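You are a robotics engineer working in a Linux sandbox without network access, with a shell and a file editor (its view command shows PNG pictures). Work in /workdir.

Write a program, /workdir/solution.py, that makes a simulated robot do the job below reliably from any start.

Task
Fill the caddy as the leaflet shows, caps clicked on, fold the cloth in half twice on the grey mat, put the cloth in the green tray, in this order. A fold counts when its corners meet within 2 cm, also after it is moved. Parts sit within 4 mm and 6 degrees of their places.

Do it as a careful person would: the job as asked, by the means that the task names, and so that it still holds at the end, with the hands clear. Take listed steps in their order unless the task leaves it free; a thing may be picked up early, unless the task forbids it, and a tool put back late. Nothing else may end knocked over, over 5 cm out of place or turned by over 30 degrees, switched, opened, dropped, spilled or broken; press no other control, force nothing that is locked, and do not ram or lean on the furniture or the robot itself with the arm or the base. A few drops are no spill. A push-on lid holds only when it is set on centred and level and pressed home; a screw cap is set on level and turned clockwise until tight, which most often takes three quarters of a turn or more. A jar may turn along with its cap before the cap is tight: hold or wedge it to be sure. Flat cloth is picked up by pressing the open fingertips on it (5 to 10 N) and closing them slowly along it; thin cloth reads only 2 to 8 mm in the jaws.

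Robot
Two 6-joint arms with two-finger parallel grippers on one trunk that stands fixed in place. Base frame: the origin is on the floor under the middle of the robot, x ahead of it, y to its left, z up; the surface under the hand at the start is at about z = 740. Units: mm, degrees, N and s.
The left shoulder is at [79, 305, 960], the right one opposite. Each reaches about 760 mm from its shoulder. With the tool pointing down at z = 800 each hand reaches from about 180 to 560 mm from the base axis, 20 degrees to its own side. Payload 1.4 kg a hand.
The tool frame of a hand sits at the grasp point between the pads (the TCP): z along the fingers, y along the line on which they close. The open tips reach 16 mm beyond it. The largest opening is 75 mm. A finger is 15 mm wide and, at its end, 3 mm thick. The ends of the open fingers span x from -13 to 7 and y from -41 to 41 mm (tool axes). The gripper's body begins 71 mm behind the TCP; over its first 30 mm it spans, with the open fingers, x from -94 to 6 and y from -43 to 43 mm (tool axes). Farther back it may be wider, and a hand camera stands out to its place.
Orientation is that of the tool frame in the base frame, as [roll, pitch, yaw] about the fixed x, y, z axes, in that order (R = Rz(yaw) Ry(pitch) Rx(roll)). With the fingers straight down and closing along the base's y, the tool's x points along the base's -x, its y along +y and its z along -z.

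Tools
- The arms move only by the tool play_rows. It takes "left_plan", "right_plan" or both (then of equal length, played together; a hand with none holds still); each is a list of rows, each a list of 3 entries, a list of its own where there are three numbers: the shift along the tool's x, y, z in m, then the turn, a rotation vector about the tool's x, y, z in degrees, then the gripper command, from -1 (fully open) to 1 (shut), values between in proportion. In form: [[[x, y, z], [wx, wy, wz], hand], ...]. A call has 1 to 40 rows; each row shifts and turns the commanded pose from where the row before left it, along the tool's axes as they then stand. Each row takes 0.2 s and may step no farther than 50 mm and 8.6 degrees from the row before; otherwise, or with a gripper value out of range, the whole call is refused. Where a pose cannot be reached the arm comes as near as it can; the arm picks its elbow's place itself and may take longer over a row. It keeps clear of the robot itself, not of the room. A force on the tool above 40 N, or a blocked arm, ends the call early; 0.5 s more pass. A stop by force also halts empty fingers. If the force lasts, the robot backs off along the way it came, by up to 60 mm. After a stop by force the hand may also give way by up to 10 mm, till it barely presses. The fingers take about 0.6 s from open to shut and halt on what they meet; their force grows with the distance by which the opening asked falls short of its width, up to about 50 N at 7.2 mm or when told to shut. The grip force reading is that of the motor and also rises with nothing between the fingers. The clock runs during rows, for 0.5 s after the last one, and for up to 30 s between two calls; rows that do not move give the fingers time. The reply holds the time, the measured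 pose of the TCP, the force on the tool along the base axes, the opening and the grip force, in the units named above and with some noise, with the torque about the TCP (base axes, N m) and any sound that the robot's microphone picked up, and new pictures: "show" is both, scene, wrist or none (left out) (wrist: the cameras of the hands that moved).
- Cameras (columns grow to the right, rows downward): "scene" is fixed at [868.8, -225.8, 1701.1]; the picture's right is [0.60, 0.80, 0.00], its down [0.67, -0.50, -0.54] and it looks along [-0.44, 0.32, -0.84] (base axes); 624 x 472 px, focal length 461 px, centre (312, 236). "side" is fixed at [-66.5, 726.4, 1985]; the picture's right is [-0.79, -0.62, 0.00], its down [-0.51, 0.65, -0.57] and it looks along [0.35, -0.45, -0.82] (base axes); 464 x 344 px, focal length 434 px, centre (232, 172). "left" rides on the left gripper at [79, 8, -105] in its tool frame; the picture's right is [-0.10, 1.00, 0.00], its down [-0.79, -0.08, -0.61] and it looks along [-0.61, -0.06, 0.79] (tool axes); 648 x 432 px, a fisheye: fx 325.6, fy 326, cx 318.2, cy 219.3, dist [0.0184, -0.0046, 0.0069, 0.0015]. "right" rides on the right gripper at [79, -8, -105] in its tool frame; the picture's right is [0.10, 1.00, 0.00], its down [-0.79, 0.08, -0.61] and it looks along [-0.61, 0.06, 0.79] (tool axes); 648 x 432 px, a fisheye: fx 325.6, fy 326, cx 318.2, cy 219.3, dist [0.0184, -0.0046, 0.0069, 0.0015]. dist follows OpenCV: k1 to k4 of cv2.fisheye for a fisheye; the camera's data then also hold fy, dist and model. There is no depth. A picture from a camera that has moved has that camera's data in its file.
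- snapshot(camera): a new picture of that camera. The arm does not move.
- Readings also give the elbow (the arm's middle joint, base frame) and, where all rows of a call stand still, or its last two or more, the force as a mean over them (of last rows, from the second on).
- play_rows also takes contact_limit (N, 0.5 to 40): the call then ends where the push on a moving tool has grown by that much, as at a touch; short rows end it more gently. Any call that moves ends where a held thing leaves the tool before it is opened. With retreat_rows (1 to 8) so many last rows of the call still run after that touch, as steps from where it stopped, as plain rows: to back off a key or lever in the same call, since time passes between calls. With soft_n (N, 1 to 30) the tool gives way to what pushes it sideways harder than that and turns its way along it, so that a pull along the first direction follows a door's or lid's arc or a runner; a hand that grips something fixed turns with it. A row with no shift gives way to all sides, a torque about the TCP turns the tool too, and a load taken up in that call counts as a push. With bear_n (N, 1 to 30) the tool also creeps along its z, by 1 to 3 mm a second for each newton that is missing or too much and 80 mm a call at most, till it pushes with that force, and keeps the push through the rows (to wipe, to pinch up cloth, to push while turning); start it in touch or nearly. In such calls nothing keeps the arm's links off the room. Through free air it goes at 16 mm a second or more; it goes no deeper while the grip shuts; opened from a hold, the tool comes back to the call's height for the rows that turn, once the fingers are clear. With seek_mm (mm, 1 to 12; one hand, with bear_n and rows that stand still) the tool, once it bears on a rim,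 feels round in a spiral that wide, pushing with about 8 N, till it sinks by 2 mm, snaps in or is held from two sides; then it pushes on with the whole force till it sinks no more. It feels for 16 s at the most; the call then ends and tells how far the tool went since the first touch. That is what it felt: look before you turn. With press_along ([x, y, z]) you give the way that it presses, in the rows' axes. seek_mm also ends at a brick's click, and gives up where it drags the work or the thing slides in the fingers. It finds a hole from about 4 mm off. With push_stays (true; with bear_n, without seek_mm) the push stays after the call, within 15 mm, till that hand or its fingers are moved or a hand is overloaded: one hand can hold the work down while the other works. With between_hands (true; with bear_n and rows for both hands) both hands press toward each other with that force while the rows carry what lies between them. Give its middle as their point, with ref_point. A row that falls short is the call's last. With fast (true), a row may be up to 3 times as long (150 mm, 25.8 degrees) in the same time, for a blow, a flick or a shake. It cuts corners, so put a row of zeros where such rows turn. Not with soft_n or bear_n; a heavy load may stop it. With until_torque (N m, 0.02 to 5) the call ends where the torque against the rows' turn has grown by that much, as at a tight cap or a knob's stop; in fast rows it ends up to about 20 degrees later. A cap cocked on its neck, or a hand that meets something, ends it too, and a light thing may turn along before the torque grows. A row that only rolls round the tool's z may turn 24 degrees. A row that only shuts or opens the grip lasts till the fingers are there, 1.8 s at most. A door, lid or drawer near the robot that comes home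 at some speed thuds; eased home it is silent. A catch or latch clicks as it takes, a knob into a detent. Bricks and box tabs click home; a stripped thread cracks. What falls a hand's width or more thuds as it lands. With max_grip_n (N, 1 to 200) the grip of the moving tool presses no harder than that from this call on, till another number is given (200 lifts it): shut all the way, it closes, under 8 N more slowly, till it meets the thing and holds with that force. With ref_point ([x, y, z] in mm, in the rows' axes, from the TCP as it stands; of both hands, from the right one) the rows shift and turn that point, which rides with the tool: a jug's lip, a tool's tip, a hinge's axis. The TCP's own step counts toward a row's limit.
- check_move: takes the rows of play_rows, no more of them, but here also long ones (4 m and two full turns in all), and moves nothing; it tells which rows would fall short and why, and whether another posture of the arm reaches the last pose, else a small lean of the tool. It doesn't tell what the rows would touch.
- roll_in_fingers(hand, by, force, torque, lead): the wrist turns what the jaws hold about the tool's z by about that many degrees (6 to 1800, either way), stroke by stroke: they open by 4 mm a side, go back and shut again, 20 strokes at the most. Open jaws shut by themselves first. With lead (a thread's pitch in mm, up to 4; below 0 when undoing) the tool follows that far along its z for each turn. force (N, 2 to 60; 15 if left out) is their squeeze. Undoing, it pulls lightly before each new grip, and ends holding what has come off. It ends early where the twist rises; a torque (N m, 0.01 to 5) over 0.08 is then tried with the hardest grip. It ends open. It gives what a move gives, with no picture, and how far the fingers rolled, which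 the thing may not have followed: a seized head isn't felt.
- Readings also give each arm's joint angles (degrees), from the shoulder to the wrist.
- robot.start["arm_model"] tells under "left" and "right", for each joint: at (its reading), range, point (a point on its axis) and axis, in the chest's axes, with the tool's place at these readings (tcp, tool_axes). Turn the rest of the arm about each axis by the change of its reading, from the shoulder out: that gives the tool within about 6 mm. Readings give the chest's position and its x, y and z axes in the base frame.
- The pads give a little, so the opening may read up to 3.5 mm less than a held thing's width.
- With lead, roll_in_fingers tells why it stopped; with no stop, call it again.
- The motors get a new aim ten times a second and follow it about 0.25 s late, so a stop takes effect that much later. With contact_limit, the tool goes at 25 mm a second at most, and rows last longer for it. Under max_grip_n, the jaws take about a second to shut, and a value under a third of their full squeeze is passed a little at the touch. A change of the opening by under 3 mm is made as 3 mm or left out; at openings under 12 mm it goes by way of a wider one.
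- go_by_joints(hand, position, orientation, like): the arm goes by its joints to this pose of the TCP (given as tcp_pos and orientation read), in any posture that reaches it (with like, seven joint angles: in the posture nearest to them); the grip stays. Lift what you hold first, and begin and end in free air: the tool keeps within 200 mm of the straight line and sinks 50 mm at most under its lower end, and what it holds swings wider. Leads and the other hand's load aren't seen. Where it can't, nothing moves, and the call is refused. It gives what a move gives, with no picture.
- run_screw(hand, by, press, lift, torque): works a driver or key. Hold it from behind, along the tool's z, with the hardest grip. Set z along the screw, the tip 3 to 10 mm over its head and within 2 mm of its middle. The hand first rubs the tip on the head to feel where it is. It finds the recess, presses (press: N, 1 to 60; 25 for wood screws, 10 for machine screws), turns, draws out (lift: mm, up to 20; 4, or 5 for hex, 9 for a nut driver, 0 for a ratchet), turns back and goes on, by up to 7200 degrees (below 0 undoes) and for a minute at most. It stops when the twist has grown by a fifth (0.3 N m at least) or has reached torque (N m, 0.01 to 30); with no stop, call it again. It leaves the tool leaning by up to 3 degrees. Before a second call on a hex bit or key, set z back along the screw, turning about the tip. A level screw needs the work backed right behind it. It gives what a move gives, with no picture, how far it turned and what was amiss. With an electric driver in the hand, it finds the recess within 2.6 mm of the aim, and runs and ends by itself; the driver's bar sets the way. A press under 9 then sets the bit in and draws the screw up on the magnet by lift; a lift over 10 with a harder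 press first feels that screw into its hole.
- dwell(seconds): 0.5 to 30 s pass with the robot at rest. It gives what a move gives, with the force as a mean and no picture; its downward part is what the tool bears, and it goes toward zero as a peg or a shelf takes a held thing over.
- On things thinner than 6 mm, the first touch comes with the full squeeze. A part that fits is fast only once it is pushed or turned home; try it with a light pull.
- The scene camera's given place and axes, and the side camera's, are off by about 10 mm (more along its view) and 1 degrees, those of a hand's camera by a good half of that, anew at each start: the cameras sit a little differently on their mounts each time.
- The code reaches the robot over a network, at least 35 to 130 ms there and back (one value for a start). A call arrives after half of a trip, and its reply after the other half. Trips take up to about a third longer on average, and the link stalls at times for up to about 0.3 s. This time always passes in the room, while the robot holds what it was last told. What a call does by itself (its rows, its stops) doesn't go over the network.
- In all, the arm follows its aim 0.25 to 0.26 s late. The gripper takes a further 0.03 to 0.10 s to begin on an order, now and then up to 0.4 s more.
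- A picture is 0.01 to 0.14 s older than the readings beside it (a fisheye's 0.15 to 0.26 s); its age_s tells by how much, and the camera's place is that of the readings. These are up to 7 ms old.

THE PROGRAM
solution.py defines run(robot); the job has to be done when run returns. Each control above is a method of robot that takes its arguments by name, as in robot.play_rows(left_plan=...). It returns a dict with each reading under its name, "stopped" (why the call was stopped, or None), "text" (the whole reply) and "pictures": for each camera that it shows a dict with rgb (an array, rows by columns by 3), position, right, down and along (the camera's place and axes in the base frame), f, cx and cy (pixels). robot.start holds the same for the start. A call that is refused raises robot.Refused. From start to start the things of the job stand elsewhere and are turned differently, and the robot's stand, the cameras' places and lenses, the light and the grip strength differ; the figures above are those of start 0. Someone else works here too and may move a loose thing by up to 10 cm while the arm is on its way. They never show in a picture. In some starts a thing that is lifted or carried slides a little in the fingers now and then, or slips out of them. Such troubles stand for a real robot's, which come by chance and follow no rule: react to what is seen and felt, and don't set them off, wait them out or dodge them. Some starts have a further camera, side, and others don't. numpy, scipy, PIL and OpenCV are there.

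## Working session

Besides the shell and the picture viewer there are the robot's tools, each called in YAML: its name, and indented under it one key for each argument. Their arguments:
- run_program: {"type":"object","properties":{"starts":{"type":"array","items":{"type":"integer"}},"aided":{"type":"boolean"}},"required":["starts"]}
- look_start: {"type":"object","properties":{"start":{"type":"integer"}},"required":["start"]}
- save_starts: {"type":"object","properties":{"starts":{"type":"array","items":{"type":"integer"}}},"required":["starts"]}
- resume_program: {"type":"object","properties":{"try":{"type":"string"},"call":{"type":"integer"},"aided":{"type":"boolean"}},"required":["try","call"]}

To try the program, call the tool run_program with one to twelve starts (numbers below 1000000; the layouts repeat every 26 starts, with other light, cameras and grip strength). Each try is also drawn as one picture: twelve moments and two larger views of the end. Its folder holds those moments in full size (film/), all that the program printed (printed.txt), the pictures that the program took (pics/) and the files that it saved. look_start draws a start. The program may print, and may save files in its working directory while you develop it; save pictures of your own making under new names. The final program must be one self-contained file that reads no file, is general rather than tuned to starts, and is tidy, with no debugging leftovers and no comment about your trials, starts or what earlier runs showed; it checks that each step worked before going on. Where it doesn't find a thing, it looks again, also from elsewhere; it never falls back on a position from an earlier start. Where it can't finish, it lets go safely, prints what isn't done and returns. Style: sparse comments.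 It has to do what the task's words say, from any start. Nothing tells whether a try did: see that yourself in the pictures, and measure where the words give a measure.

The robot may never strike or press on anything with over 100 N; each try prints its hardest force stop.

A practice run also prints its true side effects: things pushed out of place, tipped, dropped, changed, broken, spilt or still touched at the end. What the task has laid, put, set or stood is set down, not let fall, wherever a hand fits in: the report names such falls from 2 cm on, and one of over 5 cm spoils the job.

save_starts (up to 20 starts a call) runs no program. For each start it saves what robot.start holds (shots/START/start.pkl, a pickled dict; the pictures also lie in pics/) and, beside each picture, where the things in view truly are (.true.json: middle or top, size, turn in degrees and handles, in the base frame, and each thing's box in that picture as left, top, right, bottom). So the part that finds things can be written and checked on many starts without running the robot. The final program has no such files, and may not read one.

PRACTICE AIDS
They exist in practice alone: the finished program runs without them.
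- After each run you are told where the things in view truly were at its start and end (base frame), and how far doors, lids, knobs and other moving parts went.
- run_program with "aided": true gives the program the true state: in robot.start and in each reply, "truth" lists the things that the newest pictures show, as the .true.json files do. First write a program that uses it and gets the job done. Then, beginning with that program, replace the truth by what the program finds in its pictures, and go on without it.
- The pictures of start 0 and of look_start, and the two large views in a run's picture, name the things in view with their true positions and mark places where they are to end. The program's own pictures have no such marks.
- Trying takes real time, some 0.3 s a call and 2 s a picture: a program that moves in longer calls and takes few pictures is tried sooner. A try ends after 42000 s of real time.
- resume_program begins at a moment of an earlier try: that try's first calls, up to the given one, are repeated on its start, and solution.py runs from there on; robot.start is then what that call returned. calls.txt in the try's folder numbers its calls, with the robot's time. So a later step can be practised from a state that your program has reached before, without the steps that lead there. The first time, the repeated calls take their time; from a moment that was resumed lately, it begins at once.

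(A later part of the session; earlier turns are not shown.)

View /workdir/tmp/a.png

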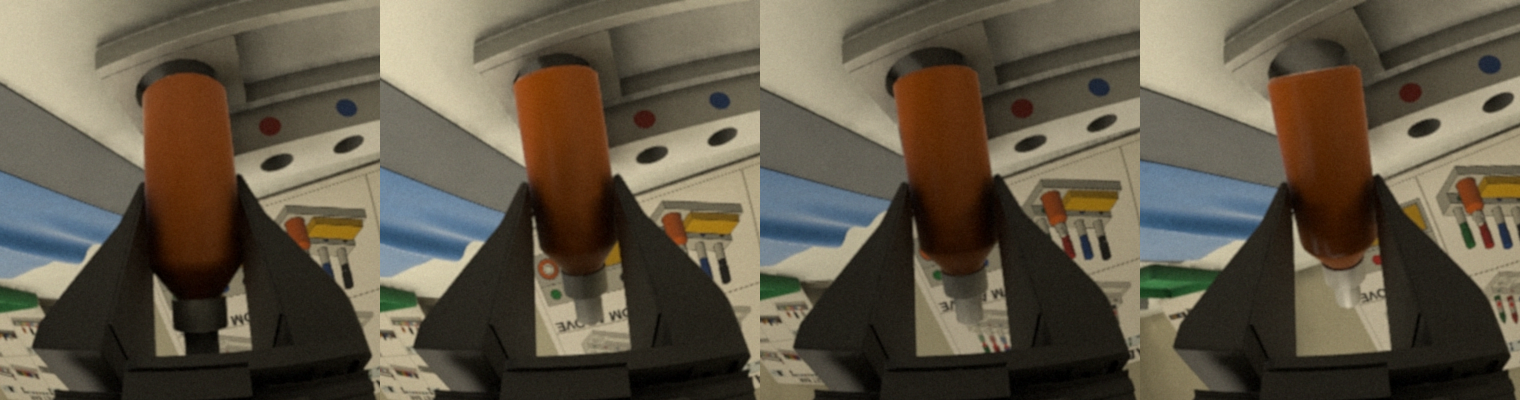

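```bash
cd /workdir && sed -n '/^def lathe/,/^def brick/p' src/f_things.py | cut -c1-200; cat > t65.py <<'EOF'
from off import *
run='148_start24';b=Job.__new__(Job);b.__dict__.update(undump('tmp/cal/24.pkl'))
d='runs/'+run;S=load(d+'/states.pkl');LL=load(d+'/log.pkl')
L=[(n,r) for n,name,kw,r in LL if name!='start' and 'left' in r['pictures']]
fs=sorted(glob.glob(d+'/pics/*_left.png'),key=lambda f:int(f.split('/')[-1].split('_')[0]))
arm=b.left
h0=Pose(*[s for s in S if s[0]==96][0][2][0][3])
B2=Shape(np.r_[lathe([(0, 18.25), (76, 18.25), (87, 10.3)], ('free', None)),lathe([(88,11),(102,11)],(None,None)),lathe([(103,7),(116,7)],(None,'free'))],BOTTLE.solids,BOTTLE.balls)
for (n,r),f in list(zip(L,fs[-len(L):]))[-5:]:
    arm.read(r);v=View(arm,cv2.imread(f)[...,::-1].copy())
    for shape in (BOTTLE,B2):
        res=[]
        for swing in (0,-12,12,-25,25,-38,38):
          for slide in (0,-7,7,-14,14):
            st=Pose(PAD,rot(1,swing))*h0.shifted(slide*h0.R[:,2]-PAD)
            h,sc=fit(shape,st,[v],eval(sys.argv[1]),(8,5,3,2),held=True,about=PAD)
            res.append((sc,swing,slide,((h*h0.inv()*Pose(PAD)).p-PAD).round(),turn_of(h.R@h0.R.T).round()))
        res.sort(key=lambda r:-r[0]);print(n,' | '.join('%.2f %s %s'%(r[0],r[3],r[4]) for r in res[:4]).replace('. ',' ').replace('.]',']'))
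EOF
python3 t65.py SLID;  python3 t65.py "[4,.7,4,3,5,3]"
```

```text
def lathe(profile, ends):
    """Edges of a coloured piece of revolution; each end is 'free' or borders on 'white'."""
    out, step = rot(2, np.arange(48) * 7.5)[..., 0], rot(2, 3.75)
    z, r = np.array(profile, float).T
    sides = [unit(out * (z[k + 1] - z[k]) - UP * (r[k + 1] - r[k])) for k in range(len(z) - 1)]
    edges = []
    for k, side in enumerate(sides):
        a, b = out * r[k] + UP * z[k], out * r[k + 1] + UP * z[k + 1]
        n = int((z[k + 1] - z[k]) / 2)
        edges += [creases(a + (b - a) * (i + .5) / n, unit(b - a), side @ step, side @ step.T) for i in range(n)]
    for k, sign in ((0, -1), (-1, 1)):
        points, tangent, away = (out * r[k] + UP * z[k])[::2], np.cross(UP, out)[::2], sign * UP
        if ends[k] == 'free':
            edges.append(creases(points, tangent, sides[k][::2], away))
        elif ends[k] == 'white':
            edges.append(painted(np.stack(np.broadcast_arrays(points, tangent, away), 1)))
    return np.concatenate(edges)


def brick(x, y, z):
101 0.88 [ 4 -0 -4] [  0 -12  -0] | 0.85 [ 4  0 -2] [  0 -10  -0] | 0.84 [ 1  0 -1] [ 0 -4 -0] | 0.83 [3 0 2] [  0 -11  -0]
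101 0.83 [ 3  0 -2] [ 0 -9 -0] | 0.83 [ 4 -0 -2] [ -0 -13   0] | 0.81 [ 5 -0 -5] [ -0 -15   0] | 0.81 [ 2  0 -1] [ 0 -6 -0]
111 0.77 [-0 -0  6] [ 2 16 -3] | 0.71 [ 4 -1  9] [ 2 13 -3] | 0.70 [ 1 -0  5] [ 2 10 -2] | 0.69 [ 3 -1 10] [ 2 16 -3]
111 0.62 [4 1 5] [ 1 31 -2] | 0.61 [10 -1 12] [ 2  9 -3] | 0.60 [ 6 -1 10] [ 2  3 -2] | 0.59 [ 1 -2  2] [ 1  9 -1]
115 0.84 [ 2 -1  5] [ 2  5 -2] | 0.79 [ 3 -1  5] [ 2  0 -2] | 0.76 [ 3 -1  2] [ 2  2 -2] | 0.76 [ 2 -1  3] [ 2  6 -2]
115 0.69 [ 8 -1 11] [ 2  4 -2] | 0.67 [-7 -1  2] [ 1 15 -2] | 0.65 [ 3 -1  4] [ 2  0 -2] | 0.64 [ 2 -1  3] [ 1  8 -2]
118 0.74 [ 1 -0  4] [ 2 11 -2] | 0.70 [ 3 -0  2] [ 2  3 -2] | 0.69 [ 3 -1  4] [ 2  1 -2] | 0.69 [ 2 -1  3] [ 2  3 -2]
118 0.68 [3 2 3] [ 1 34 -2] | 0.67 [ 2 -1  3] [ 2  7 -2] | 0.66 [ 2 -1  5] [ 2  5 -2] | 0.66 [ 2 -1  5] [ 2  3 -2]
128 0.79 [2 0 7] [ 2 36 -4] | 0.70 [1 0 4] [ 2 29 -3] | 0.69 [ 0 -0  3] [ 2 26 -3] | 0.67 [ 1 -0  1] [ 2 25 -3]
128 0.67 [ 1  0 10] [ 2 40 -3] | 0.57 [ 1 -0  3] [ 2 27 -3] | 0.56 [ 0 -0  3] [ 2 27 -3] | 0.55 [ 5 -0  1] [  1 -12  -1]
101 0.85 [ 4  0 -2] [  0 -11  -0] | 0.83 [ 4  0 -1] [  1 -11  -0] | 0.83 [ 1  0 -1] [ 0 -4 -0] | 0.83 [ 3  0 -2] [ -0 -11  -0]
101 0.88 [ 3 -0 -2] [ -0 -11  -0] | 0.86 [ 4  0 -2] [  0 -10   0] | 0.83 [-1  0  2] [ 1  2 -0] | 0.83 [-1  0 -7] [ 0 -7 -0]
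111 0.87 [-1 -0 10] [ 2 16 -4] | 0.83 [-1 -0 13] [ 3 23 -3] | 0.80 [-1 -0 10] [ 2 15 -3] | 0.80 [ 0 -0 10] [ 3 10 -3]
111 0.72 [ 2 -0 12] [ 2 21 -4] | 0.65 [ 5 -1 14] [ 3 11 -2] | 0.59 [-8  1 -4] [ 3  2 -3] | 0.58 [10 -1 19] [-0 27 -3]
115 0.82 [ 8 -1 12] [ 3  4 -2] | 0.81 [ 2 -0  4] [ 2  6 -3] | 0.81 [ 7 -1 10] [ 1  8 -3] | 0.80 [ 2 -1  5] [ 2  4 -2]
115 0.69 [-5  1 -9] [ 3 -6 -3] | 0.69 [ 2 -1  5] [ 2  5 -2] | 0.67 [-8  1 -8] [ 3 -0 -3] | 0.66 [ 4 -1  4] [ 2 -1 -2]
118 0.78 [ 0 -0  8] [ 3 11 -2] | 0.77 [ 0 -0  7] [ 2 12 -3] | 0.75 [ 0 -0  8] [ 3 10 -2] | 0.72 [-0 -0  7] [ 2 14 -3]
118 0.66 [ 2 -1  5] [ 1  5 -2] | 0.66 [ 2 -1  5] [ 2  3 -2] | 0.65 [2 1 6] [ 1 32 -2] | 0.64 [ 1 -1  6] [ 1 11 -2]
128 0.90 [ 1  0 10] [ 3 37 -4] | 0.89 [0 1 8] [ 3 31 -5] | 0.88 [-0  1  7] [ 3 29 -5] | 0.88 [0 1 8] [ 3 30 -4]
128 0.68 [ 0 -0 12] [ 2 39 -3] | 0.62 [-3  0 13] [ 2 41 -3] | 0.56 [ 5 -0 10] [ 2 33 -3] | 0.56 [ 5 -0 11] [ 3 37 -3]
```

```bash
cd /workdir && cat > t66.py <<'EOF'
import glob,re,collections
n=0
for d in sorted(glob.glob('runs/*_start*')):
    try: L=open(d+'/out.txt',errors='ignore').read().split('\n')
    except: continue
    if sum(' gripped ' in l for l in L)<6: continue
    n+=1;cur='';ev=[]
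    for i,l in enumerate(L):
        if re.match(r'(\w+ )?(marker|cap|bottle|eraser) \d',l) or l.startswith('BRING'): cur=l.rsplit(' ',1)[0]
        m=re.search(r'slid\? (\S+) -> (\S+)',l)
        if m and float(m[2])>max(float(m[1])+.15,.6): ev.append(cur+' slid%s>%s'%(m[1][1:],m[2][1:]))
        if 'STUCK' in l: ev.append(cur+' '+' '.join(l.split()[1:-1])[-14:])
    if int(d[5:8])>=60: print(d[5:],'; '.join(ev)[:330])
print(n)
EOF
python3 t66.py | tail -42
```

```text
147_start1 blue marker 0 slid.56>.85; blue marker 0 does not go in; blue marker 1 slid.56>.94; blue marker 1 does not go in; blue marker 2 does not go in; blue marker 3 slid.60>.94; blue marker 3 does not go in; blue cap 0 does not go in; blue cap 1 does not go in; eraser 0 slid.41>.76
147_start10 
147_start11 green marker 0 slid.56>.94; red cap 0  cap has moved
147_start12 eraser 0 slid.47>.80
147_start13 red marker 0 slid.41>.85; red marker 0 does not go in
147_start14 eraser 0 slid.14>.66; eraser 0 does not go in
147_start16 blue cap 0  cap has moved; blue cap 1 way of the arm; blue cap 2 way of the arm; blue cap 3 way of the arm; blue cap 4 way of the arm; blue cap 5 way of the arm; blue cap 5  is not in its
147_start3 eraser 0 slid.20>.81
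147_start6 BRING caddy slid.18>.90; red cap 2 slid.58>.74; red cap 2 does not go in; red cap 3  was not found; red cap 4  was not found; red cap 4  is not in its
147_start8 black cap 0 slid.37>.00
147_start9 red marker 0 does not go in; eraser 0 slid.60>.94; eraser 0 does not go in; eraser 1 slid.44>.79; green cap 0 slid.59>.83; green cap 0 does not go in; green cap 1 does not go in; green cap 1 slid.47>.66; green cap 2 does not go in; green cap 3 does not go in; green cap 4 e measured one; green cap 5 does not go in; green cap 5  i
17
```

```bash
cd /workdir && sed -n '/^class View/,/^def /p' src/d_view.py | head -60; grep -n "held=" src/*.py | cut -c1-120; cat > t67.py <<'EOF'
from off import *
import tracemalloc,resource
b=bench('147_start3','survey');tracemalloc.start()
for t in (b.bottle,b.markers[0],b.caps[0],b.eraser):
    for name,f in (('clear',lambda:b.clearings(t,b.seat(t))),('plan',lambda:b.plan(t,b.seat(t)))):
        tracemalloc.reset_peak();t0=time.time();f();print(t.name,name,'%.0f MB %.1f s'%(tracemalloc.get_traced_memory()[1]/1e6,time.time()-t0))
print(resource.getrusage(0).ru_maxrss/1e3)
EOF
python3 t67.py; free -m | head -2
```

```text
class View:
    """A picture from a hand's camera, with the arm's state when it was taken."""

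    def __init__(self, arm, rgb):
        self.arm, self.lens, self.rgb = arm, arm.lens, rgb
        self.q, self.opening = arm.q.copy(), arm.opening
        self.update()

    def update(self):
        self.tool = self.arm.tool(self.q)
        self.pose = self.tool * self.arm.mount

    def pixels(self, points):
        return self.lens.pixels((points - self.pose.p) @ self.pose.R)

    def ground(self, uv, z):
        ray = self.lens.rays(np.asarray(uv, float)) @ self.pose.R.T
        return self.pose.p + ray * ((z - self.pose.p[2]) / np.minimum(ray[..., 2:], -1e-3))

    @cached_property
    def clear(self):
        """The pixels that the hand leaves free."""
        covered = np.zeros(self.lens.size, np.uint8)
        body = np.concatenate([along([[x, -60, -68], [x, 60, -68]], 10) for x in (10, -94)])
        for part in [finger_points(self.opening, sign, 4) for sign in (-1, 1)] + [body]:
            uv = self.lens.pixels(self.arm.mount.inv().carry(part))
            cv2.fillConvexPoly(covered, cv2.convexHull(np.round(uv).astype(np.int32)), 1)
        v, u = np.indices(covered.shape)
        covered[(np.hypot(u - self.lens.K[2], v - self.lens.K[3]) > 350) | (v > 395)] = 1
        return 1 - cv2.dilate(covered, np.ones((9, 9), np.uint8), borderValue=1)

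    def sees(self, points):
        return sample(self.clear, self.pixels(points)) > 0

    def white(self):
        """The colour of the brightest part of the table in view."""
        grid = np.stack(np.meshgrid(np.arange(0, self.lens.size[1], 4), np.arange(0, self.lens.size[0], 4)), -1)
        spots = self.ground(grid, TABLE)
        values = self.rgb[::4, ::4][(self.clear[::4, ::4] > 0) & (norm(spots - self.pose.p) < 900)].astype(np.float32)
        if len(values) < 100:
            return 180 * self.lens.cast
        level = (values / self.lens.cast).min(1)
        return np.median(values[level >= np.percentile(level, 85)], 0)

    @cached_property
    def colour(self):
        """The picture scaled so that the table is about 1, 1, 1."""
        level = np.clip((self.white() / self.lens.cast).max(), 110, 255)
        return (self.rgb / (self.lens.cast * level)).astype(np.float32)

    @cached_property
    def dullness(self):
        """Low on all that is dark or coloured."""
        return cv2.GaussianBlur(self.colour ** 1.5, (0, 0), .6).min(2)

    def edges(self, outline, reach):
        """Looks for each point of an outline (point, tangent, way to the brighter side) across the edge."""
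        points = outline[:, 0]
        uv = self.pixels(points)
        tangent = unit(self.pixels(points + .1 * outline[:, 1]) - uv)
src/f_things.py:101:def fit(shape, pose, views, spread, reaches=(8, 4, 2), others=(), held=False, about=None, alike=()):
src/j_hands.py:132:            hold, score = fit(thing.shape, start, [view], spread, (8, 5, 3, 2), held=True, about=PAD,
bottle clear 513 MB 10.7 s
bottle plan 48 MB 1.7 s
black marker clear 97 MB 1.8 s
black marker plan 34 MB 1.0 s
black cap clear 176 MB 1.5 s
black cap plan 185 MB 2.7 s
eraser clear 78 MB 1.0 s
eraser plan 25 MB 3.2 s
643.372
               total        used        free      shared  buff/cache   available
Mem:            3984         338        3125          13         757        3646
```

```bash
cd /workdir && for f in g_motion i_plan j_hands l_pinch m_cloth f_things; do cp src/$f.py dev/old14_$f.txt; done; cat ed.py; grep -n "release(\|\.grip(\[" src/*.py | wc -l; cat > e1.py <<'EOF'
from ed import *
import re
G,I,J,L,M,F=['src/%s.py'%n for n in 'g_motion i_plan j_hands l_pinch m_cloth f_things'.split()]
sub(I,"""                balls = arm.balls(np.nan_to_num(arm.joints(tools[left].shifted(shift[left]))), width + self.spare)
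                balls[..., 3] += 4 * (balls[..., 3] > 0)
                clear[left] = np.minimum(clear[left], gap(solids, balls, 14.))
""","""                for part in np.array_split(left, len(left) // 1500 + 1):
                    balls = arm.balls(np.nan_to_num(arm.joints(tools[part].shifted(shift[part]))), width + self.spare)
                    balls[..., 3] += 4 * (balls[..., 3] > 0)
                    clear[part] = np.minimum(clear[part], gap(solids, balls, 14.))
""")
sub(G,"""    def grip(self, arms, width, rows=3, **options):
        return self.play({arm: [arm.order] * rows for arm in arms}, [jaw(width)] * rows, **options)
""","""    def grip(self, arm, width, rows=4, **options):
        for _ in range(3):
            with suppress(Halted):
                return self.play({arm: [arm.order] * rows}, [jaw(width)] * rows, **options)
        raise Stuck('the fingers do not move')
""")
sub(F,"others=(), held=False, about=None","others=(), frame=Pose(), about=None")
sub(F,"            frame = view.tool if held else Pose()\n","")
sub(F,"terms.append((view, frame, outline","terms.append((view, outline")
sub(F,"for view, frame, points, uv, normal, _ in terms","for view, points, uv, normal, _ in terms")
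sub(J,"""            if len(good):
                self.park(self.other(arm))
                good = good[gap(self.obstacles(arm) + self.other(arm).solids(), arm.balls(q[good], OPEN, arm.load())) > 22]
""","""            if len(good):
                if not self.other(arm).held:
                    self.park(self.other(arm))
                balls = arm.balls(q[good], OPEN, arm.load())
                good = good[(gap(self.obstacles(arm), balls) > 22) & (gap(self.other(arm).solids(), balls, 50) > 40)]
""")
block(J,"    def check_hold(","    def let_go(",'''    def slides(self, arm, swings, lengths):
        """Poses into which the held thing may have turned and slid."""
        axis = arm.grasp.R[:, 0 if arm.held.shape is ERASER else 2]
        return [Pose(PAD, rot(1, swing)) * arm.grasp.shifted(length * axis - PAD) for swing in swings for length in lengths]

    def swing(self, arm):
        """By how much the held thing has turned between the fingers, as the other hand's camera sees it; None if it does not."""
        thing, tool, other = arm.held, arm.tool(), self.other(arm)
        try:
            view = self.gaze((tool * arm.hold * Pose(thing.shape.middle)).p, along_=tool.R[:, 1], arms=[other])
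        except Stuck:
            return None
        finally:
            self.park(other)
        measure = lambda start: fit(thing.shape, start, [view], [6, 3, 6, 2, 8, 2], (10, 6, 3, 2), arm.solids() + self.scenery(), tool, PAD)
        hold, score = max(map(measure, self.slides(arm, range(-36, 37, 12), (-10, 0, 10))), key=lambda found: found[1])
        log('   swing %.2f' % score, turn_of(hold.R @ arm.grasp.R.T), 'tilt %.0f true' % np.degrees(np.arccos((tool * hold).R[2, 2])), [t.get('tilt') for k, t in self.robot.truth.items() if 'bottle' in k]); self.crop(view, tool.p, 'swing')  # dev
        return turn_of(hold.R @ arm.grasp.R.T)[1] if score > .5 else None

    def check_hold(self, arm, view, doubtful=False):
        """Measures how the thing lies in the fingers, where it may have slid or turned."""
        thing = arm.held
        if arm.opening < 9:
            raise Slipped(thing.name)

        def measure(start, spread):
            hold, score = fit(thing.shape, start, [view], spread, (8, 5, 3, 2), frame=view.tool, about=PAD, alike=self.alike(thing))
            return hold, score, score - norm((hold * arm.grasp.inv() * Pose(PAD)).p - PAD) / 80 - norm(turn_of(hold.R @ arm.grasp.R.T)) / 100

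        hold, score, _ = measure(arm.grasp, GRIPPED)
        swing = self.swing(arm) if thing.shape is BOTTLE and (doubtful or score < .65) else None
        turned = swing is not None and abs(swing) > 3
        if turned or 0 <= score < .65:
            swings, spread = ((0, -12, 12, -25, 25), TURNED) if swing is None else ([swing], SLID)
            slid, better, _ = max((measure(start, spread) for start in self.slides(arm, swings, (0, -7, 7, -14, 14))), key=lambda found: found[2])
            log('   slid? %.2f -> %.2f' % (score, better))  # dev
            if turned or better > max(score + .15, .6):
                arm.grasp, arm.hold, hold, score = slid, slid, slid, better
        log('   hold %.2f' % score, (hold * arm.grasp.inv() * Pose(PAD)).p - PAD, turn_of(hold.R @ arm.grasp.R.T), arm.opening)  # dev
        if score > .4:
            arm.hold = hold

''')
sub(J,"GRIPPED, SLID = [1.5, .7, .6, .5, .8, .5], [4, .7, 2, 1, 5, 1]","GRIPPED, SLID, TURNED = [1.5, .7, .6, .5, .8, .5], [5, .7, 5, 2, .3, 2], [4, .7, 2, 1, 5, 1]")
sub(J,"""        thing = arm.held
        self.check_hold(arm, self.look(arm))
""","""        thing = arm.held
        self.check_hold(arm, self.look(arm), True)
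""")
sub(J,"""            self.lift(arm, seat.mouth() + 10)
""","""            self.lift(arm, seat.mouth() + 10)
            if sure and thing.shape is BOTTLE:
                self.check_hold(arm, self.look(arm), True)
""")
sub(J,"""                self.check_hold(arm, view)
                if not self.refit(base, view):""","""                self.check_hold(arm, view, K('doubt', False))
                if not self.refit(base, view):""")

sub(L,"HELD = .7","HELD = 1.1")
sub(L,"""    def ground(self, spot):
        return MAT if np.abs(self.mat.inv().carry(spot[None])[0, :2]).max() < MAT_HALF + 4 else TABLE
""","""    def off_mat(self, spot):
        return np.abs(self.mat.inv().carry(spot[None])[0, :2]).max() - MAT_HALF

    def ground(self, spot):
        return MAT if self.off_mat(spot) < 4 else TABLE
""")
sub(L,"""                paths[arm] += list((path if slack(path).min() > -3 else np.linspace(path[0], path[-1], n + 1))[1:])
""","""                good = np.nonzero(slack(path) > -3)[0]
                if not len(good):
                    raise Stuck('the cloth is out of reach')
                paths[arm] += list(resample(path[good], np.interp(np.arange(1, n + 1), good, np.arange(len(good)))))
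""")
block(L,"    def astride(","    def pat(",'''    def astride(self, arm, edge, way, facing, depth, layers):
        """The pose and opening with one fingertip outside an edge and the other so deep on the cloth, both clear of the mat's rim."""
        out = min(range(6, 23, 4), key=lambda out: -4 < self.off_mat(edge - out * way) < 10)
        depth = min(range(depth, min(depth + 17, 72 - out), 4) or [72 - out], key=lambda depth: -3 < self.off_mat(edge + depth * way) < 12)
        outer, inner, width = self.ground(edge - out * way), self.ground(edge + depth * way) + THICK[layers], depth + out
        spot = level(edge + way * (depth - out) / 2, (outer + inner) / 2)
        return self.posture(arm, spot, way, facing, [np.degrees((inner - outer) / width)], width=width, also=[40 * UP, way * width / 2]), width

    def rise(self, arm, height=35.):
        goal = self.tip(arm) + height * UP
        for _ in range(3):
            with suppress(Halted):
                return self.nudge(arm, goal - self.tip(arm), TIP, 3)

    def hover(self, arm, tool, width):
        self.grip(arm, width, max_grip_n=200)
        self.travel(arm, arm.joints(tool.shifted(40 * UP)))

    def watch(self, arm, spot, offset=200 * UP):
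        """A picture of a spot from about so far off, past the open fingers."""
        draw = lambda low, high: self.chance.uniform(low, high, 4000)
        R = turn(np.degrees(np.arccos(unit(offset)[2])) * unit(np.cross(UP, offset))) @ aim(draw(-180, 180), draw(-40, 5), draw(-22, 22))
        offsets = -norm(offset) * R @ SIGHT
        q = arm.joints(Pose(spot + offsets - R @ arm.mount.p, R))
        cost, good = norm((q - arm.q) * EFFORT) / 6 + norm(offsets - offset), np.nonzero(slack(q) > 5)[0]
        good = good[np.argsort(cost[good])][:300]
        if len(good):
            balls = arm.balls(q[good], OPEN)
            good = good[(gap(self.obstacles(arm), balls) > 12) & (gap(self.other(arm).solids(), balls, 50) > 40)]
        if not len(good):
            raise Stuck('no camera can be brought over the cloth')
        self.travel(arm, q[good[0]])
        self.grip(arm, OPEN)
        return self.look(arm)

''')
block(L,"    def straddle(","@@@",'''    def straddle(self, arm, tool, force):
        """Both fingers slide over the ground and gather what lies between them; tells whether they hold it."""
        self.touch(arm, tool, -7 * UP)
        self.play({arm: np.linspace(arm.order, self.bearing_on(arm, -force * UP, fingertip(tool.R)), 3)[1:]})
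        self.fingers(arm, tool.R[:, 1])  # dev
        widths = np.r_[np.linspace(arm.opening, 13, int(arm.opening / 6))[1:], 0, 0]
        with suppress(Slipped):
            self.play({arm: [arm.order] * len(widths)}, [jaw(width) for width in widths])
        self.fingers(arm, tool.R[:, 1])  # dev
        return self.clinch(arm)

    def clinch(self, arm):
        """Sees that the fingers are shut, and stops pressing down; tells whether they hold cloth."""
        if arm.opening > 5:
            self.grip(arm, 0)
        arm.grasp = self.tip(arm)
        with suppress(Slipped):
            self.relax(arm)
        return HELD < arm.opening < 9
''') if 0 else None
s=open(L).read();s=s[:s.index("        arm.grasp = self.tip(arm)\n")]+'''        return self.clinch(arm)

    def straddle(self, arm, tool, force):
        """Both fingers slide over the ground and gather what lies between them; tells whether they hold it."""
        self.touch(arm, tool, -7 * UP)
        self.play({arm: np.linspace(arm.order, self.bearing_on(arm, -force * UP, fingertip(tool.R)), 3)[1:]})
        self.fingers(arm, tool.R[:, 1])  # dev
        widths = np.r_[np.linspace(arm.opening, 13, int(arm.opening / 6))[1:], 0, 0]
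        with suppress(Slipped):
            self.play({arm: [arm.order] * len(widths)}, [jaw(width) for width in widths])
        self.fingers(arm, tool.R[:, 1])  # dev
        return self.clinch(arm)

    def clinch(self, arm):
        """Sees that the fingers are shut, and stops pressing down; tells whether they hold cloth."""
        if arm.opening > 5:
            self.grip(arm, 0)
        arm.grasp = self.tip(arm)
        with suppress(Slipped):
            self.relax(arm)
        return HELD < arm.opening < 9
''';open(L,'w').write(s)

sub(M,"""                    tool = self.astride(arm, corner, way, facing, depth, layers)
                    options.append((slant(tool) ** 2 + .7 * (layers * twist) ** 2 + 500 * (facing != facings[0]), facing, tool, way))
""","""                    tool, width = self.astride(arm, corner, way, facing, depth, layers)
                    options.append((slant(tool) ** 2 + .7 * (layers * twist) ** 2 + 500 * (facing != facings[0]), facing, tool, way, width))
""")
sub(M,"""            _, arm.facing, tool, way = min(options, key=lambda option: option[0])
            return tool, way
""","""            _, arm.facing, *stance = min(options, key=lambda option: option[0])
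            return stance
""")
sub(M,"            tool = place()[0]\n","            tool, _, width = place()\n")
sub(M,"level(tool.R[:, 0], 0)), depth + 6)","level(tool.R[:, 0], 0)), width)")
sub(M,"""        tool, way = place()
""","""        tool, way, width = place()
        if jaw(width) != arm.grip:
            self.grip(arm, width)
""")
block(M,"        for arm in self.arms:\n            view = self.look(arm)\n            seen = cloth_corner([view], corners[arm], edge.R[:, 0]","    def fold_again(",'''        self.ends = corners
        self.tell('opened')  # dev
        for arm in self.arms:
            self.park(self.other(arm))
            self.even_up(arm, corners[arm], (edge.R[:, 0], HAND[arm.side] * edge.R[:, 1]), K('in1', 9), K('close1', 9))

''')
sub(M,"self.even_up(*self.stack)","self.even_up(self.right, *self.stack, K('in2', 0), K('close', 6))")
block(M,"    def even_up(","    def left_behind(",'''    def even_up(self, arm, corner, edges, inset, leeway):
        """Slides the top layer till its tip lies on the corner below, so far inside it."""
        out = unit(sum(edges))
        for tries_left in range(K('slides', 4), -1, -1):
            view = self.watch(arm, corner - 15 * out)
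            outmost, top = cloth_corner([view], corner, *edges, corner[2] + 3, 30), top_corner(view, corner, out)
            self.tell('above', None, view); C = self.corners(); lo, hi = (2, 3) if norm(C[0] - C[1]) < 150 else (3, 0) if arm is self.left else (2, 1)  # dev
            uv = lambda p: None if p is None else (np.array([out, np.cross(UP, out)]) @ (p - C[lo])).round()  # dev
            log('    c%d%d' % (lo, hi), uv(corner), 'outmost', uv(outmost), 'top', uv(top), uv(C[hi])); top = level(C[hi], corner[2]) if K('truth', 0) else top  # dev
            if top is None or not tries_left:
                break
            jutting = 0 if outmost is None or norm(outmost - top) < 8 else max((outmost - corner) @ out - 6, 0)
            shift = corner + np.clip((top - corner) @ out, -inset - jutting, -inset) * out - top
            if norm(shift) < leeway:
                break
            self.pat(arm, top - 28 * out + 4 * UP, out, K('fs', 1.), shift * min(1, 18 / norm(shift)))

''')
sub(M,"""            self.glide(arm, tool, 10)
            self.grip([arm], 0, 6, max_grip_n=12)
            with suppress(Slipped):
                self.glide(arm, end, 8, False)
""","""            with suppress(Halted):
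                self.glide(arm, tool, 10)
                self.grip(arm, 0, 6, max_grip_n=12)
                self.glide(arm, end, 8, False)
""")
sub(M,"""        self.watch(self.left, corner, 80 * edges[0] - 330 * edges[1] + 250 * UP)
        for depth in K('d', (6, 9, 12, 16)):
""","""        for depth, force in zip(K('d', (6, 9, 12, 16)), (3.5, 6, 8, 8)):
""")
sub(M,"self.straddle(arm, grip(spot, width))","self.straddle(arm, grip(spot, width), force)")
sub(M,"""                    view = self.look(self.left)
                    self.tell('lifted', None, view)  # dev
                    if arm.opening > HELD and not self.left_behind(view, corner - 6 * out, rot(2, -12) @ -out):
                        return self.park(self.left)
""","""                    if arm.opening > HELD and self.all_lifted(corner, edges):
                        return
""")
sub(M,"    def nip(",'''    def all_lifted(self, corner, edges):
        """The left camera looks under the lifted corners for one that has stayed."""
        out, stayed = unit(sum(edges)), False
        with suppress(Stuck):
            view = self.watch(self.left, corner, 80 * edges[0] - 330 * edges[1] + 250 * UP)
            self.tell('lifted', None, view)  # dev
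            stayed = self.left_behind(view, corner - 6 * out, rot(2, -12) @ -out)
        self.park(self.left)
        return not stayed

    def nip(''')
block(M,"    def flatten(","    def stow(",'''    def flatten(self, corner, out):
        """Pats the corners down if they stand up, which shows from a slant, and evens them up."""
        edges = rot(2, np.array([45, -45])) @ out
        for back in K('pats', (20, 12)):
            views = [self.watch(self.right, corner, offset) for offset in (170 * (UP - out), 200 * UP)]
            tips = [cloth_corner([view], corner, *edges, corner[2], 60) for view in views]
            self.tell('aslant', None, views[0])  # dev
            if any(tip is None for tip in tips):
                return
            slopes = [(tip - view.pose.p) @ out / (view.pose.p - corner)[2] for tip, view in zip(tips, views)]
            height = (tips[1] - tips[0]) @ out / (slopes[1] - slopes[0])
            log('    height %.0f' % height, (self.corners()[[2, 1, 0, 3], 2] - corner[2]).round())  # dev
            if height < K('stand', 17):
                return self.even_up(self.right, level(tips[1], corner[2]), edges, K('in3', 6), K('close3', 11))
            self.pat(self.right, corner - back * out + 3 * UP, out)
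            self.tell('patted')  # dev

''')
sub(M,"""        self.flatten(*self.tow())
        self.shift_tray(home)
""","""        corner, out = self.tow()
        with suppress(Stuck):
            self.flatten(corner, out)
        self.shift_tray(home)
        if blueness(self.find(self.tray), self.tray.pose.carry(circle(0, 0, 8, 45))) < .8:
            raise Stuck('the cloth does not lie in the tray')
""")
import glob
for f in glob.glob('src/*.py')+['dev/dbg.py','dev/cdbg.py']:
    s=open(f).read();s=re.sub(r"\.grip\(\[(\w+)\], ",r".grip(\1, ",s);s=s.replace('self.release(','self.grip(');s=re.sub(r"(\.grip\(arm, \w+), 4\)",r"\1)",s);open(f,'w').write(s)
EOF
python3 e1.py; grep -n "\.grip(" src/*.py | cut -c1-130; grep -n "held=" -r src dev/dbg.py
```

```text
def sub(f,a,b):
    f='/workdir/'+f;s=open(f).read();assert s.count(a)==1,(f,a,s.count(a));open(f,'w').write(s.replace(a,b))
def block(f,start,end,new):
    f='/workdir/'+f;s=open(f).read();i=s.index(start);j=s.index(end,i) if end else len(s);open(f,'w').write(s[:i]+new+s[j:])
15
src/j_hands.py:103:        self.grip(arm, stance.opening, 1)
src/j_hands.py:119:        self.grip(arm, 0, 1, max_grip_n=SQUEEZE[thing.shape])
src/j_hands.py:171:        self.grip(arm, opening, 3)
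src/j_hands.py:313:            self.grip(arm, 0, 1, max_grip_n=200)
src/k_caddy.py:66:                        self.grip(arm, 0, 2)
src/l_pinch.py:142:        self.grip(arm, width, max_grip_n=200)
src/l_pinch.py:159:        self.grip(arm, OPEN)
src/l_pinch.py:208:            self.grip(arm, 0)
src/m_cloth.py:57:            self.grip(arm, width)
src/m_cloth.py:231:            self.grip(arm, 26)
src/m_cloth.py:236:                self.grip(arm, 0, 6, max_grip_n=12)
src/m_cloth.py:239:            self.grip(arm, 26)
src/m_cloth.py:278:            self.grip(arm, width)
src/m_cloth.py:304:        self.grip(arm, 28)
src/n_run.py:21:                self.grip(arm, 40)
```

```bash
cd /workdir && ./var.sh none "[dict(deep=(42,48,50),doubt=True)]" dbg cdbg cgo; cat reach.sh; cut -c1-220 t34.py
```

```text
rm -f tmp/o_range*; for r in "range(0,13)" "range(13,26)"; do python3 t34.py "{}" "$r" > "tmp/o_$r.txt" 2>&1 & done; wait; cat tmp/o_range* | sed -E 's/  */ /g; s/\. / /g; s/\.]/]/g; s/tilt//g; s/ gap [0-9]* \|//g; s/site//; s/once//; s/\[-?0 -?0\]//g; s/\(-?[0-9]+\)//g; s/ ov[0-9]\b//g; s/  +/ /g' > tmp/reach.txt; grep -c stow tmp/reach.txt; grep -E "STUCK|Error|^(1|18) " tmp/reach.txt | cut -c1-220
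# offline reach test of the cloth stages over layouts (perfect perception, no contact)
import sys, re, numpy as np, off, camlib
src = open('solution.py').read(); G = {'__name__': 'x'}; exec(src, G); globals().update({k: v for k, v in G.items() if k[0] != '_'})
import os; os.makedirs('tmp/mock', exist_ok=True); os.chdir('tmp/mock')
if len(sys.argv) > 1: G['_K'].update(eval(sys.argv[1]))
class Fake(Folder):
    worst = 0; tight = 99
    def play(s, orders, grips=None, **o):
        for a, O in orders.items():
            if not np.isfinite(O).all(): raise Stuck('nan')
            s.worst = max(s.worst, np.degrees(np.arccos(-a.tool(np.array(O)).R[:, 2, 2])).max() if a.tool(O[-1]).p[2] < 800 else 0)
            a.order = np.array(O[-1]); a.q = a.order - STICTION * a.lead
            if grips is not None: a.grip = grips[-1]; a.opening = max(4, (1 - a.grip) * 37.5)
        s.tight = min(s.tight, gap(s.left.solids(), s.right.balls(s.right.q, s.right.opening)))
    def look(s, a):
        import types; return types.SimpleNamespace(pose=a.tool() * a.mount)
    def tell(s, *a): pass
    def shot(s, *a): pass
    def fingers(s, *a): pass
    def find(s, t): pass
    def straddle(s, a, t): Folder.straddle(s, a, t); return True
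    def posture(s, arm, spot, way, *a, **k): s.last = (arm.side, spot.round(), round(bearing(way)), a[0]); return Folder.posture(s, arm, spot, way, *a, **k)
    def corners(s): return np.full((4, 3), 999.)
    def near_corners(s): return dict(zip(s.arms, [s.on_mat(max(-160, 285 - s.mat.p[0]), y) for y in (154, -154)] if hasattr(s, 'flipped') else s.Q))
    def left_behind(s, *a): return False
    def watch(s, a, p, o=200 * UP):
        v = Folder.watch(s, a, p, o); print(" ov%.0f" % norm(((a.tool() * a.mount).p - p - o)[:2]), end=""); return v
G["top_corner"] = lambda v, c, o: c - 15 * o; G["_K"]["slides"] = 1; G['cloth_corner'] = lambda v, c, *a: c; G['log'] = lambda *a: print('   ', *a, end='') if 'drape' in a[0] or 'site' in a[0] or 'tray' in a[0] else None
for S in eval(sys.argv[2]) if len(sys.argv) > 2 else range(26):
    b = Fake.__new__(Fake); b.__dict__.update(undump('/workdir/tmp/cal/3.pkl')); T = camlib.truth(S)
    for a in b.arms: a.q = PARK[a.side].copy(); a.order = a.q.copy()
    b.mat = flat(*T['grey mat']['top'][:2], MAT); b.tray = Thing('tray', TRAY, 'green'); b.tray.pose = flat(*T['tray']['top'][:2], TABLE, T['tray']['yaw'])
    b.caddy = Thing('caddy', CADDY); b.caddy.pose = flat(*T['marker caddy']['centre'][:2], TABLE, T['marker caddy']['yaw']); b.things = [b.tray, b.caddy]; b.markers = [Thing(i, MARKER, i) for i in INKS]; b.bottle = Thing
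    for t in b.markers + [b.bottle, b.eraser]: t.pose = b.seat(t).poses()[0]; b.things.append(t)
    b.fixtures = [box(-2000, 2000, -2000, 2000, 0, TABLE + 22)]; C = np.array(T['cloth']['own_corners'], float); C[:, 2] = MAT; b.Q = np.roll(C, -np.argmax(C[:, 1] - C[:, 0]), 0)
    print(S, end=' ')
    for name in ('fold_once', 'fold_again', 'stow'):
        b.worst, b.tight = 0, 99
        try: getattr(b, name)(); print(name[-4:], 'tilt %.0f gap %.0f' % (b.worst, b.tight), end=' | '); b.park(b.left); b.park(b.right)
        except Stuck as e:
            import traceback; print(name, 'STUCK', e, [f.name for f in traceback.extract_tb(e.__traceback__)][-3:], b.last, end=''); break
    print()
```

```bash
cd /workdir && python3 - <<'EOF'
from ed import *
sub('t34.py',"def straddle(s, a, t): Folder.straddle(s, a, t); return True","def straddle(s, *a): Folder.straddle(s, *a); return True")
sub('t34.py','G["top_corner"] = lambda v, c, o: c - 15 * o;','G["blueness"] = lambda *a: 1; G["top_corner"] = lambda v, c, o: c - 20 * o;')
EOF
bash reach.sh; cat tmp/reach.txt | cut -c1-170 | head -26
```

```text
25
1 [-20 7] right ov57fold_ STUCK the cloth is out of reach ['pat', 'posture', 'posture'] ('left', array([ 535., -124., 746]), 140, -1)
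18 [-20 22] left 27 ov3gain 52 tray 24 -6 -> -14 ov34 drape skew -14 42 ov16 ov17 tray 29 -14 -> -6 stow 45 
0 [-20 7] left 27 ov4gain 27 tray 0 -2 -> -10 drape skew -3 39 ov20 tray 0 -10 -> -2 stow 45 
1 [-20 7] right ov57fold_ STUCK the cloth is out of reach ['pat', 'posture', 'posture'] ('left', array([ 535., -124., 746]), 140, -1)
2 [ 0 22] left 27 ov4gain 33 tray 0 -13 -> -11 drape skew -4 42 ov20 ov20 tray 0 -11 -> -13 stow 45 
3 [ 0 -8] left 27 ov4gain 36 tray 6 0 -> -10 drape skew -2 42 ov20 ov20 tray 9 -10 -> 0 stow 45 
4 [0 7] left 27 ov4gain 27 tray 3 2 -> -11 drape skew -3 36 ov20 tray 6 -11 -> 2 stow 45 
5 [0 7] right 27 ov4gain 23 tray 0 5 -> -10 drape skew -2 36 ov20 ov16 tray 0 -10 -> 5 stow 45 
6 [ 0 22] left 27 ov4gain 27 tray 0 -5 -> -10 drape skew -4 39 ov13 tray 0 -10 -> -5 stow 45 
7 [-20 22] left 27 ov4gain 36 tray 0 7 -> -12 drape skew -5 36 ov16 tray 0 -12 -> 7 stow 45 
8 [0 7] left 27 ov4gain 27 tray 0 1 -> -11 drape skew -3 36 ov20 tray 0 -11 -> 1 stow 45 
9 [ 0 22] left 27 ov4gain 33 tray 3 -9 -> -11 drape skew -4 42 ov20 ov20 tray 4 -11 -> -9 stow 45 
10 [0 7] left 27 ov4gain 33 tray 3 14 -> -11 drape skew -3 39 ov20 ov20 tray 11 -11 -> 14 stow 45 
11 [0 7] left 27 ov4gain 33 tray 3 -7 -> -11 drape skew -3 39 ov20 ov20 tray 6 -11 -> -7 stow 45 
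12 [-20 7] left 27 ov3gain 27 tray 17 [ 0 -0] -17 -> -14 ov27 drape skew -6 45 ov17 tray 19 -14 -> -17 stow 45 
13 [0 7] left 27 ov4gain 27 tray 0 -1 -> -11 drape skew -3 36 ov20 tray 0 -11 -> -1 stow 45 
14 [-20 22] left 27 ov4gain 36 tray 15 -2 -> -10 drape skew -3 39 ov20 ov15 ov13 tray 18 -10 -> -2 stow 45 
15 [-20 22] left 27 ov4gain 36 tray 0 1 -> -10 drape skew -3 39 ov20 ov15 ov13 tray 0 -10 -> 1 stow 45 
16 [20 -8] right 27 ov4gain 23 tray 12 13 -> -9 drape skew -2 42 ov28 ov23 ov22 tray 0 -9 -> 13 stow 45 
17 [-20 7] left 27 ov4gain 39 tray 0 4 -> -11 drape skew -3 39 ov18 ov17 tray 0 -11 -> 4 stow 45 
18 [-20 22] left 27 ov3gain 52 tray 24 -6 -> -14 ov34 drape skew -14 42 ov16 ov17 tray 29 -14 -> -6 stow 45 
19 [ 0 22] left 27 ov4gain 33 tray 0 8 -> -11 drape skew -4 42 ov20 ov20 tray 3 -11 -> 8 stow 45 
20 [20 22] left 27 ov4gain 34 tray 0 -12 -> -10 drape skew -3 39 ov18 ov17 tray 0 -10 -> -12 stow 45 
21 [-20 22] left 27 ov4gain 36 tray 12 4 -> -10 drape skew -3 39 ov20 ov15 ov13 tray 16 -10 -> 4 stow 45 
22 [-20 -8] right 30 ov4gain 39 tray 0 -1 -> -14 ov12 drape skew -7 42 ov28 ov23 ov19 tray 0 -14 -> -1 stow 45 
23 [-20 -8] right 27 ov4gain 28 tray 0 -8 -> -10 ov12 drape skew -3 39 ov28 ov24 ov22 tray 0 -10 -> -8 stow 45 
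24 [20 -8] right 27 ov4gain 23 tray 3 -15 -> -9 drape skew -2 42 ov28 ov23 ov22 tray 3 -9 -> -15 stow 45 
25 [-20 -8] left 27 ov4gain 43 tray 0 4 -> -9 drape skew -1 42 ov20 ov15 ov13 tray 0 -9 -> 4 stow 45 
```

```bash
cd /workdir && python3 - <<'EOF'
from ed import *
M='src/m_cloth.py'
sub(M,"""        for arm in self.arms:
            self.park(self.other(arm))
            self.even_up(arm, corners[arm], (edge.R[:, 0], HAND[arm.side] * edge.R[:, 1]), K('in1', 9), K('close1', 9))
""","""        for arm, end in ((self.right, self.right), (self.peeler, self.left)):
            self.even_up(arm, corners[end], (edge.R[:, 0], HAND[end.side] * edge.R[:, 1]), K('in1', 9), K('close1', 9))
""")
sub(M,"""        self.park(self.left)
        self.even_up(self.right, *self.stack""","""        self.even_up(self.right, *self.stack""")
s=open(M).read();i=s.index("        for tries_left in range(K('slides'");j=s.index("\n    def left_behind")
s=s[:i]+"        self.park(self.other(arm))\n        with suppress(Stuck):\n"+''.join('    '+l+'\n' for l in s[i:j].rstrip('\n').split('\n'))+s[j:];open(M,'w').write(s)
EOF
./var.sh none "[dict(deep=(42,48,50),doubt=True)]" dbg cdbg cgo; python3 t34.py "{}" "[1]" | cut -c1-300; ls tmp/cal | tr '\n' ' '
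```

```text
1        site [-20.   7.] right ov4 ov2 ov4 ov2once tilt 39 gap 30 |  ov8 ov3gain tilt 27 gap 30 |        tray tilt 27 [-0.  0.] 6 -> -14 (-14) ov52       drape skew -29 tilt 42 ov3 ov38 ov33 ov33       tray tilt 15 [-0.  0.] -14 -> -4 (6)stow tilt 46 gap 30 | 
0.pkl 1.pkl 12.pkl 13.pkl 14.pkl 15.pkl 18.pkl 2.pkl 20.pkl 22.pkl 23.pkl 24.pkl 3.pkl 4.pkl 5.pkl 
```

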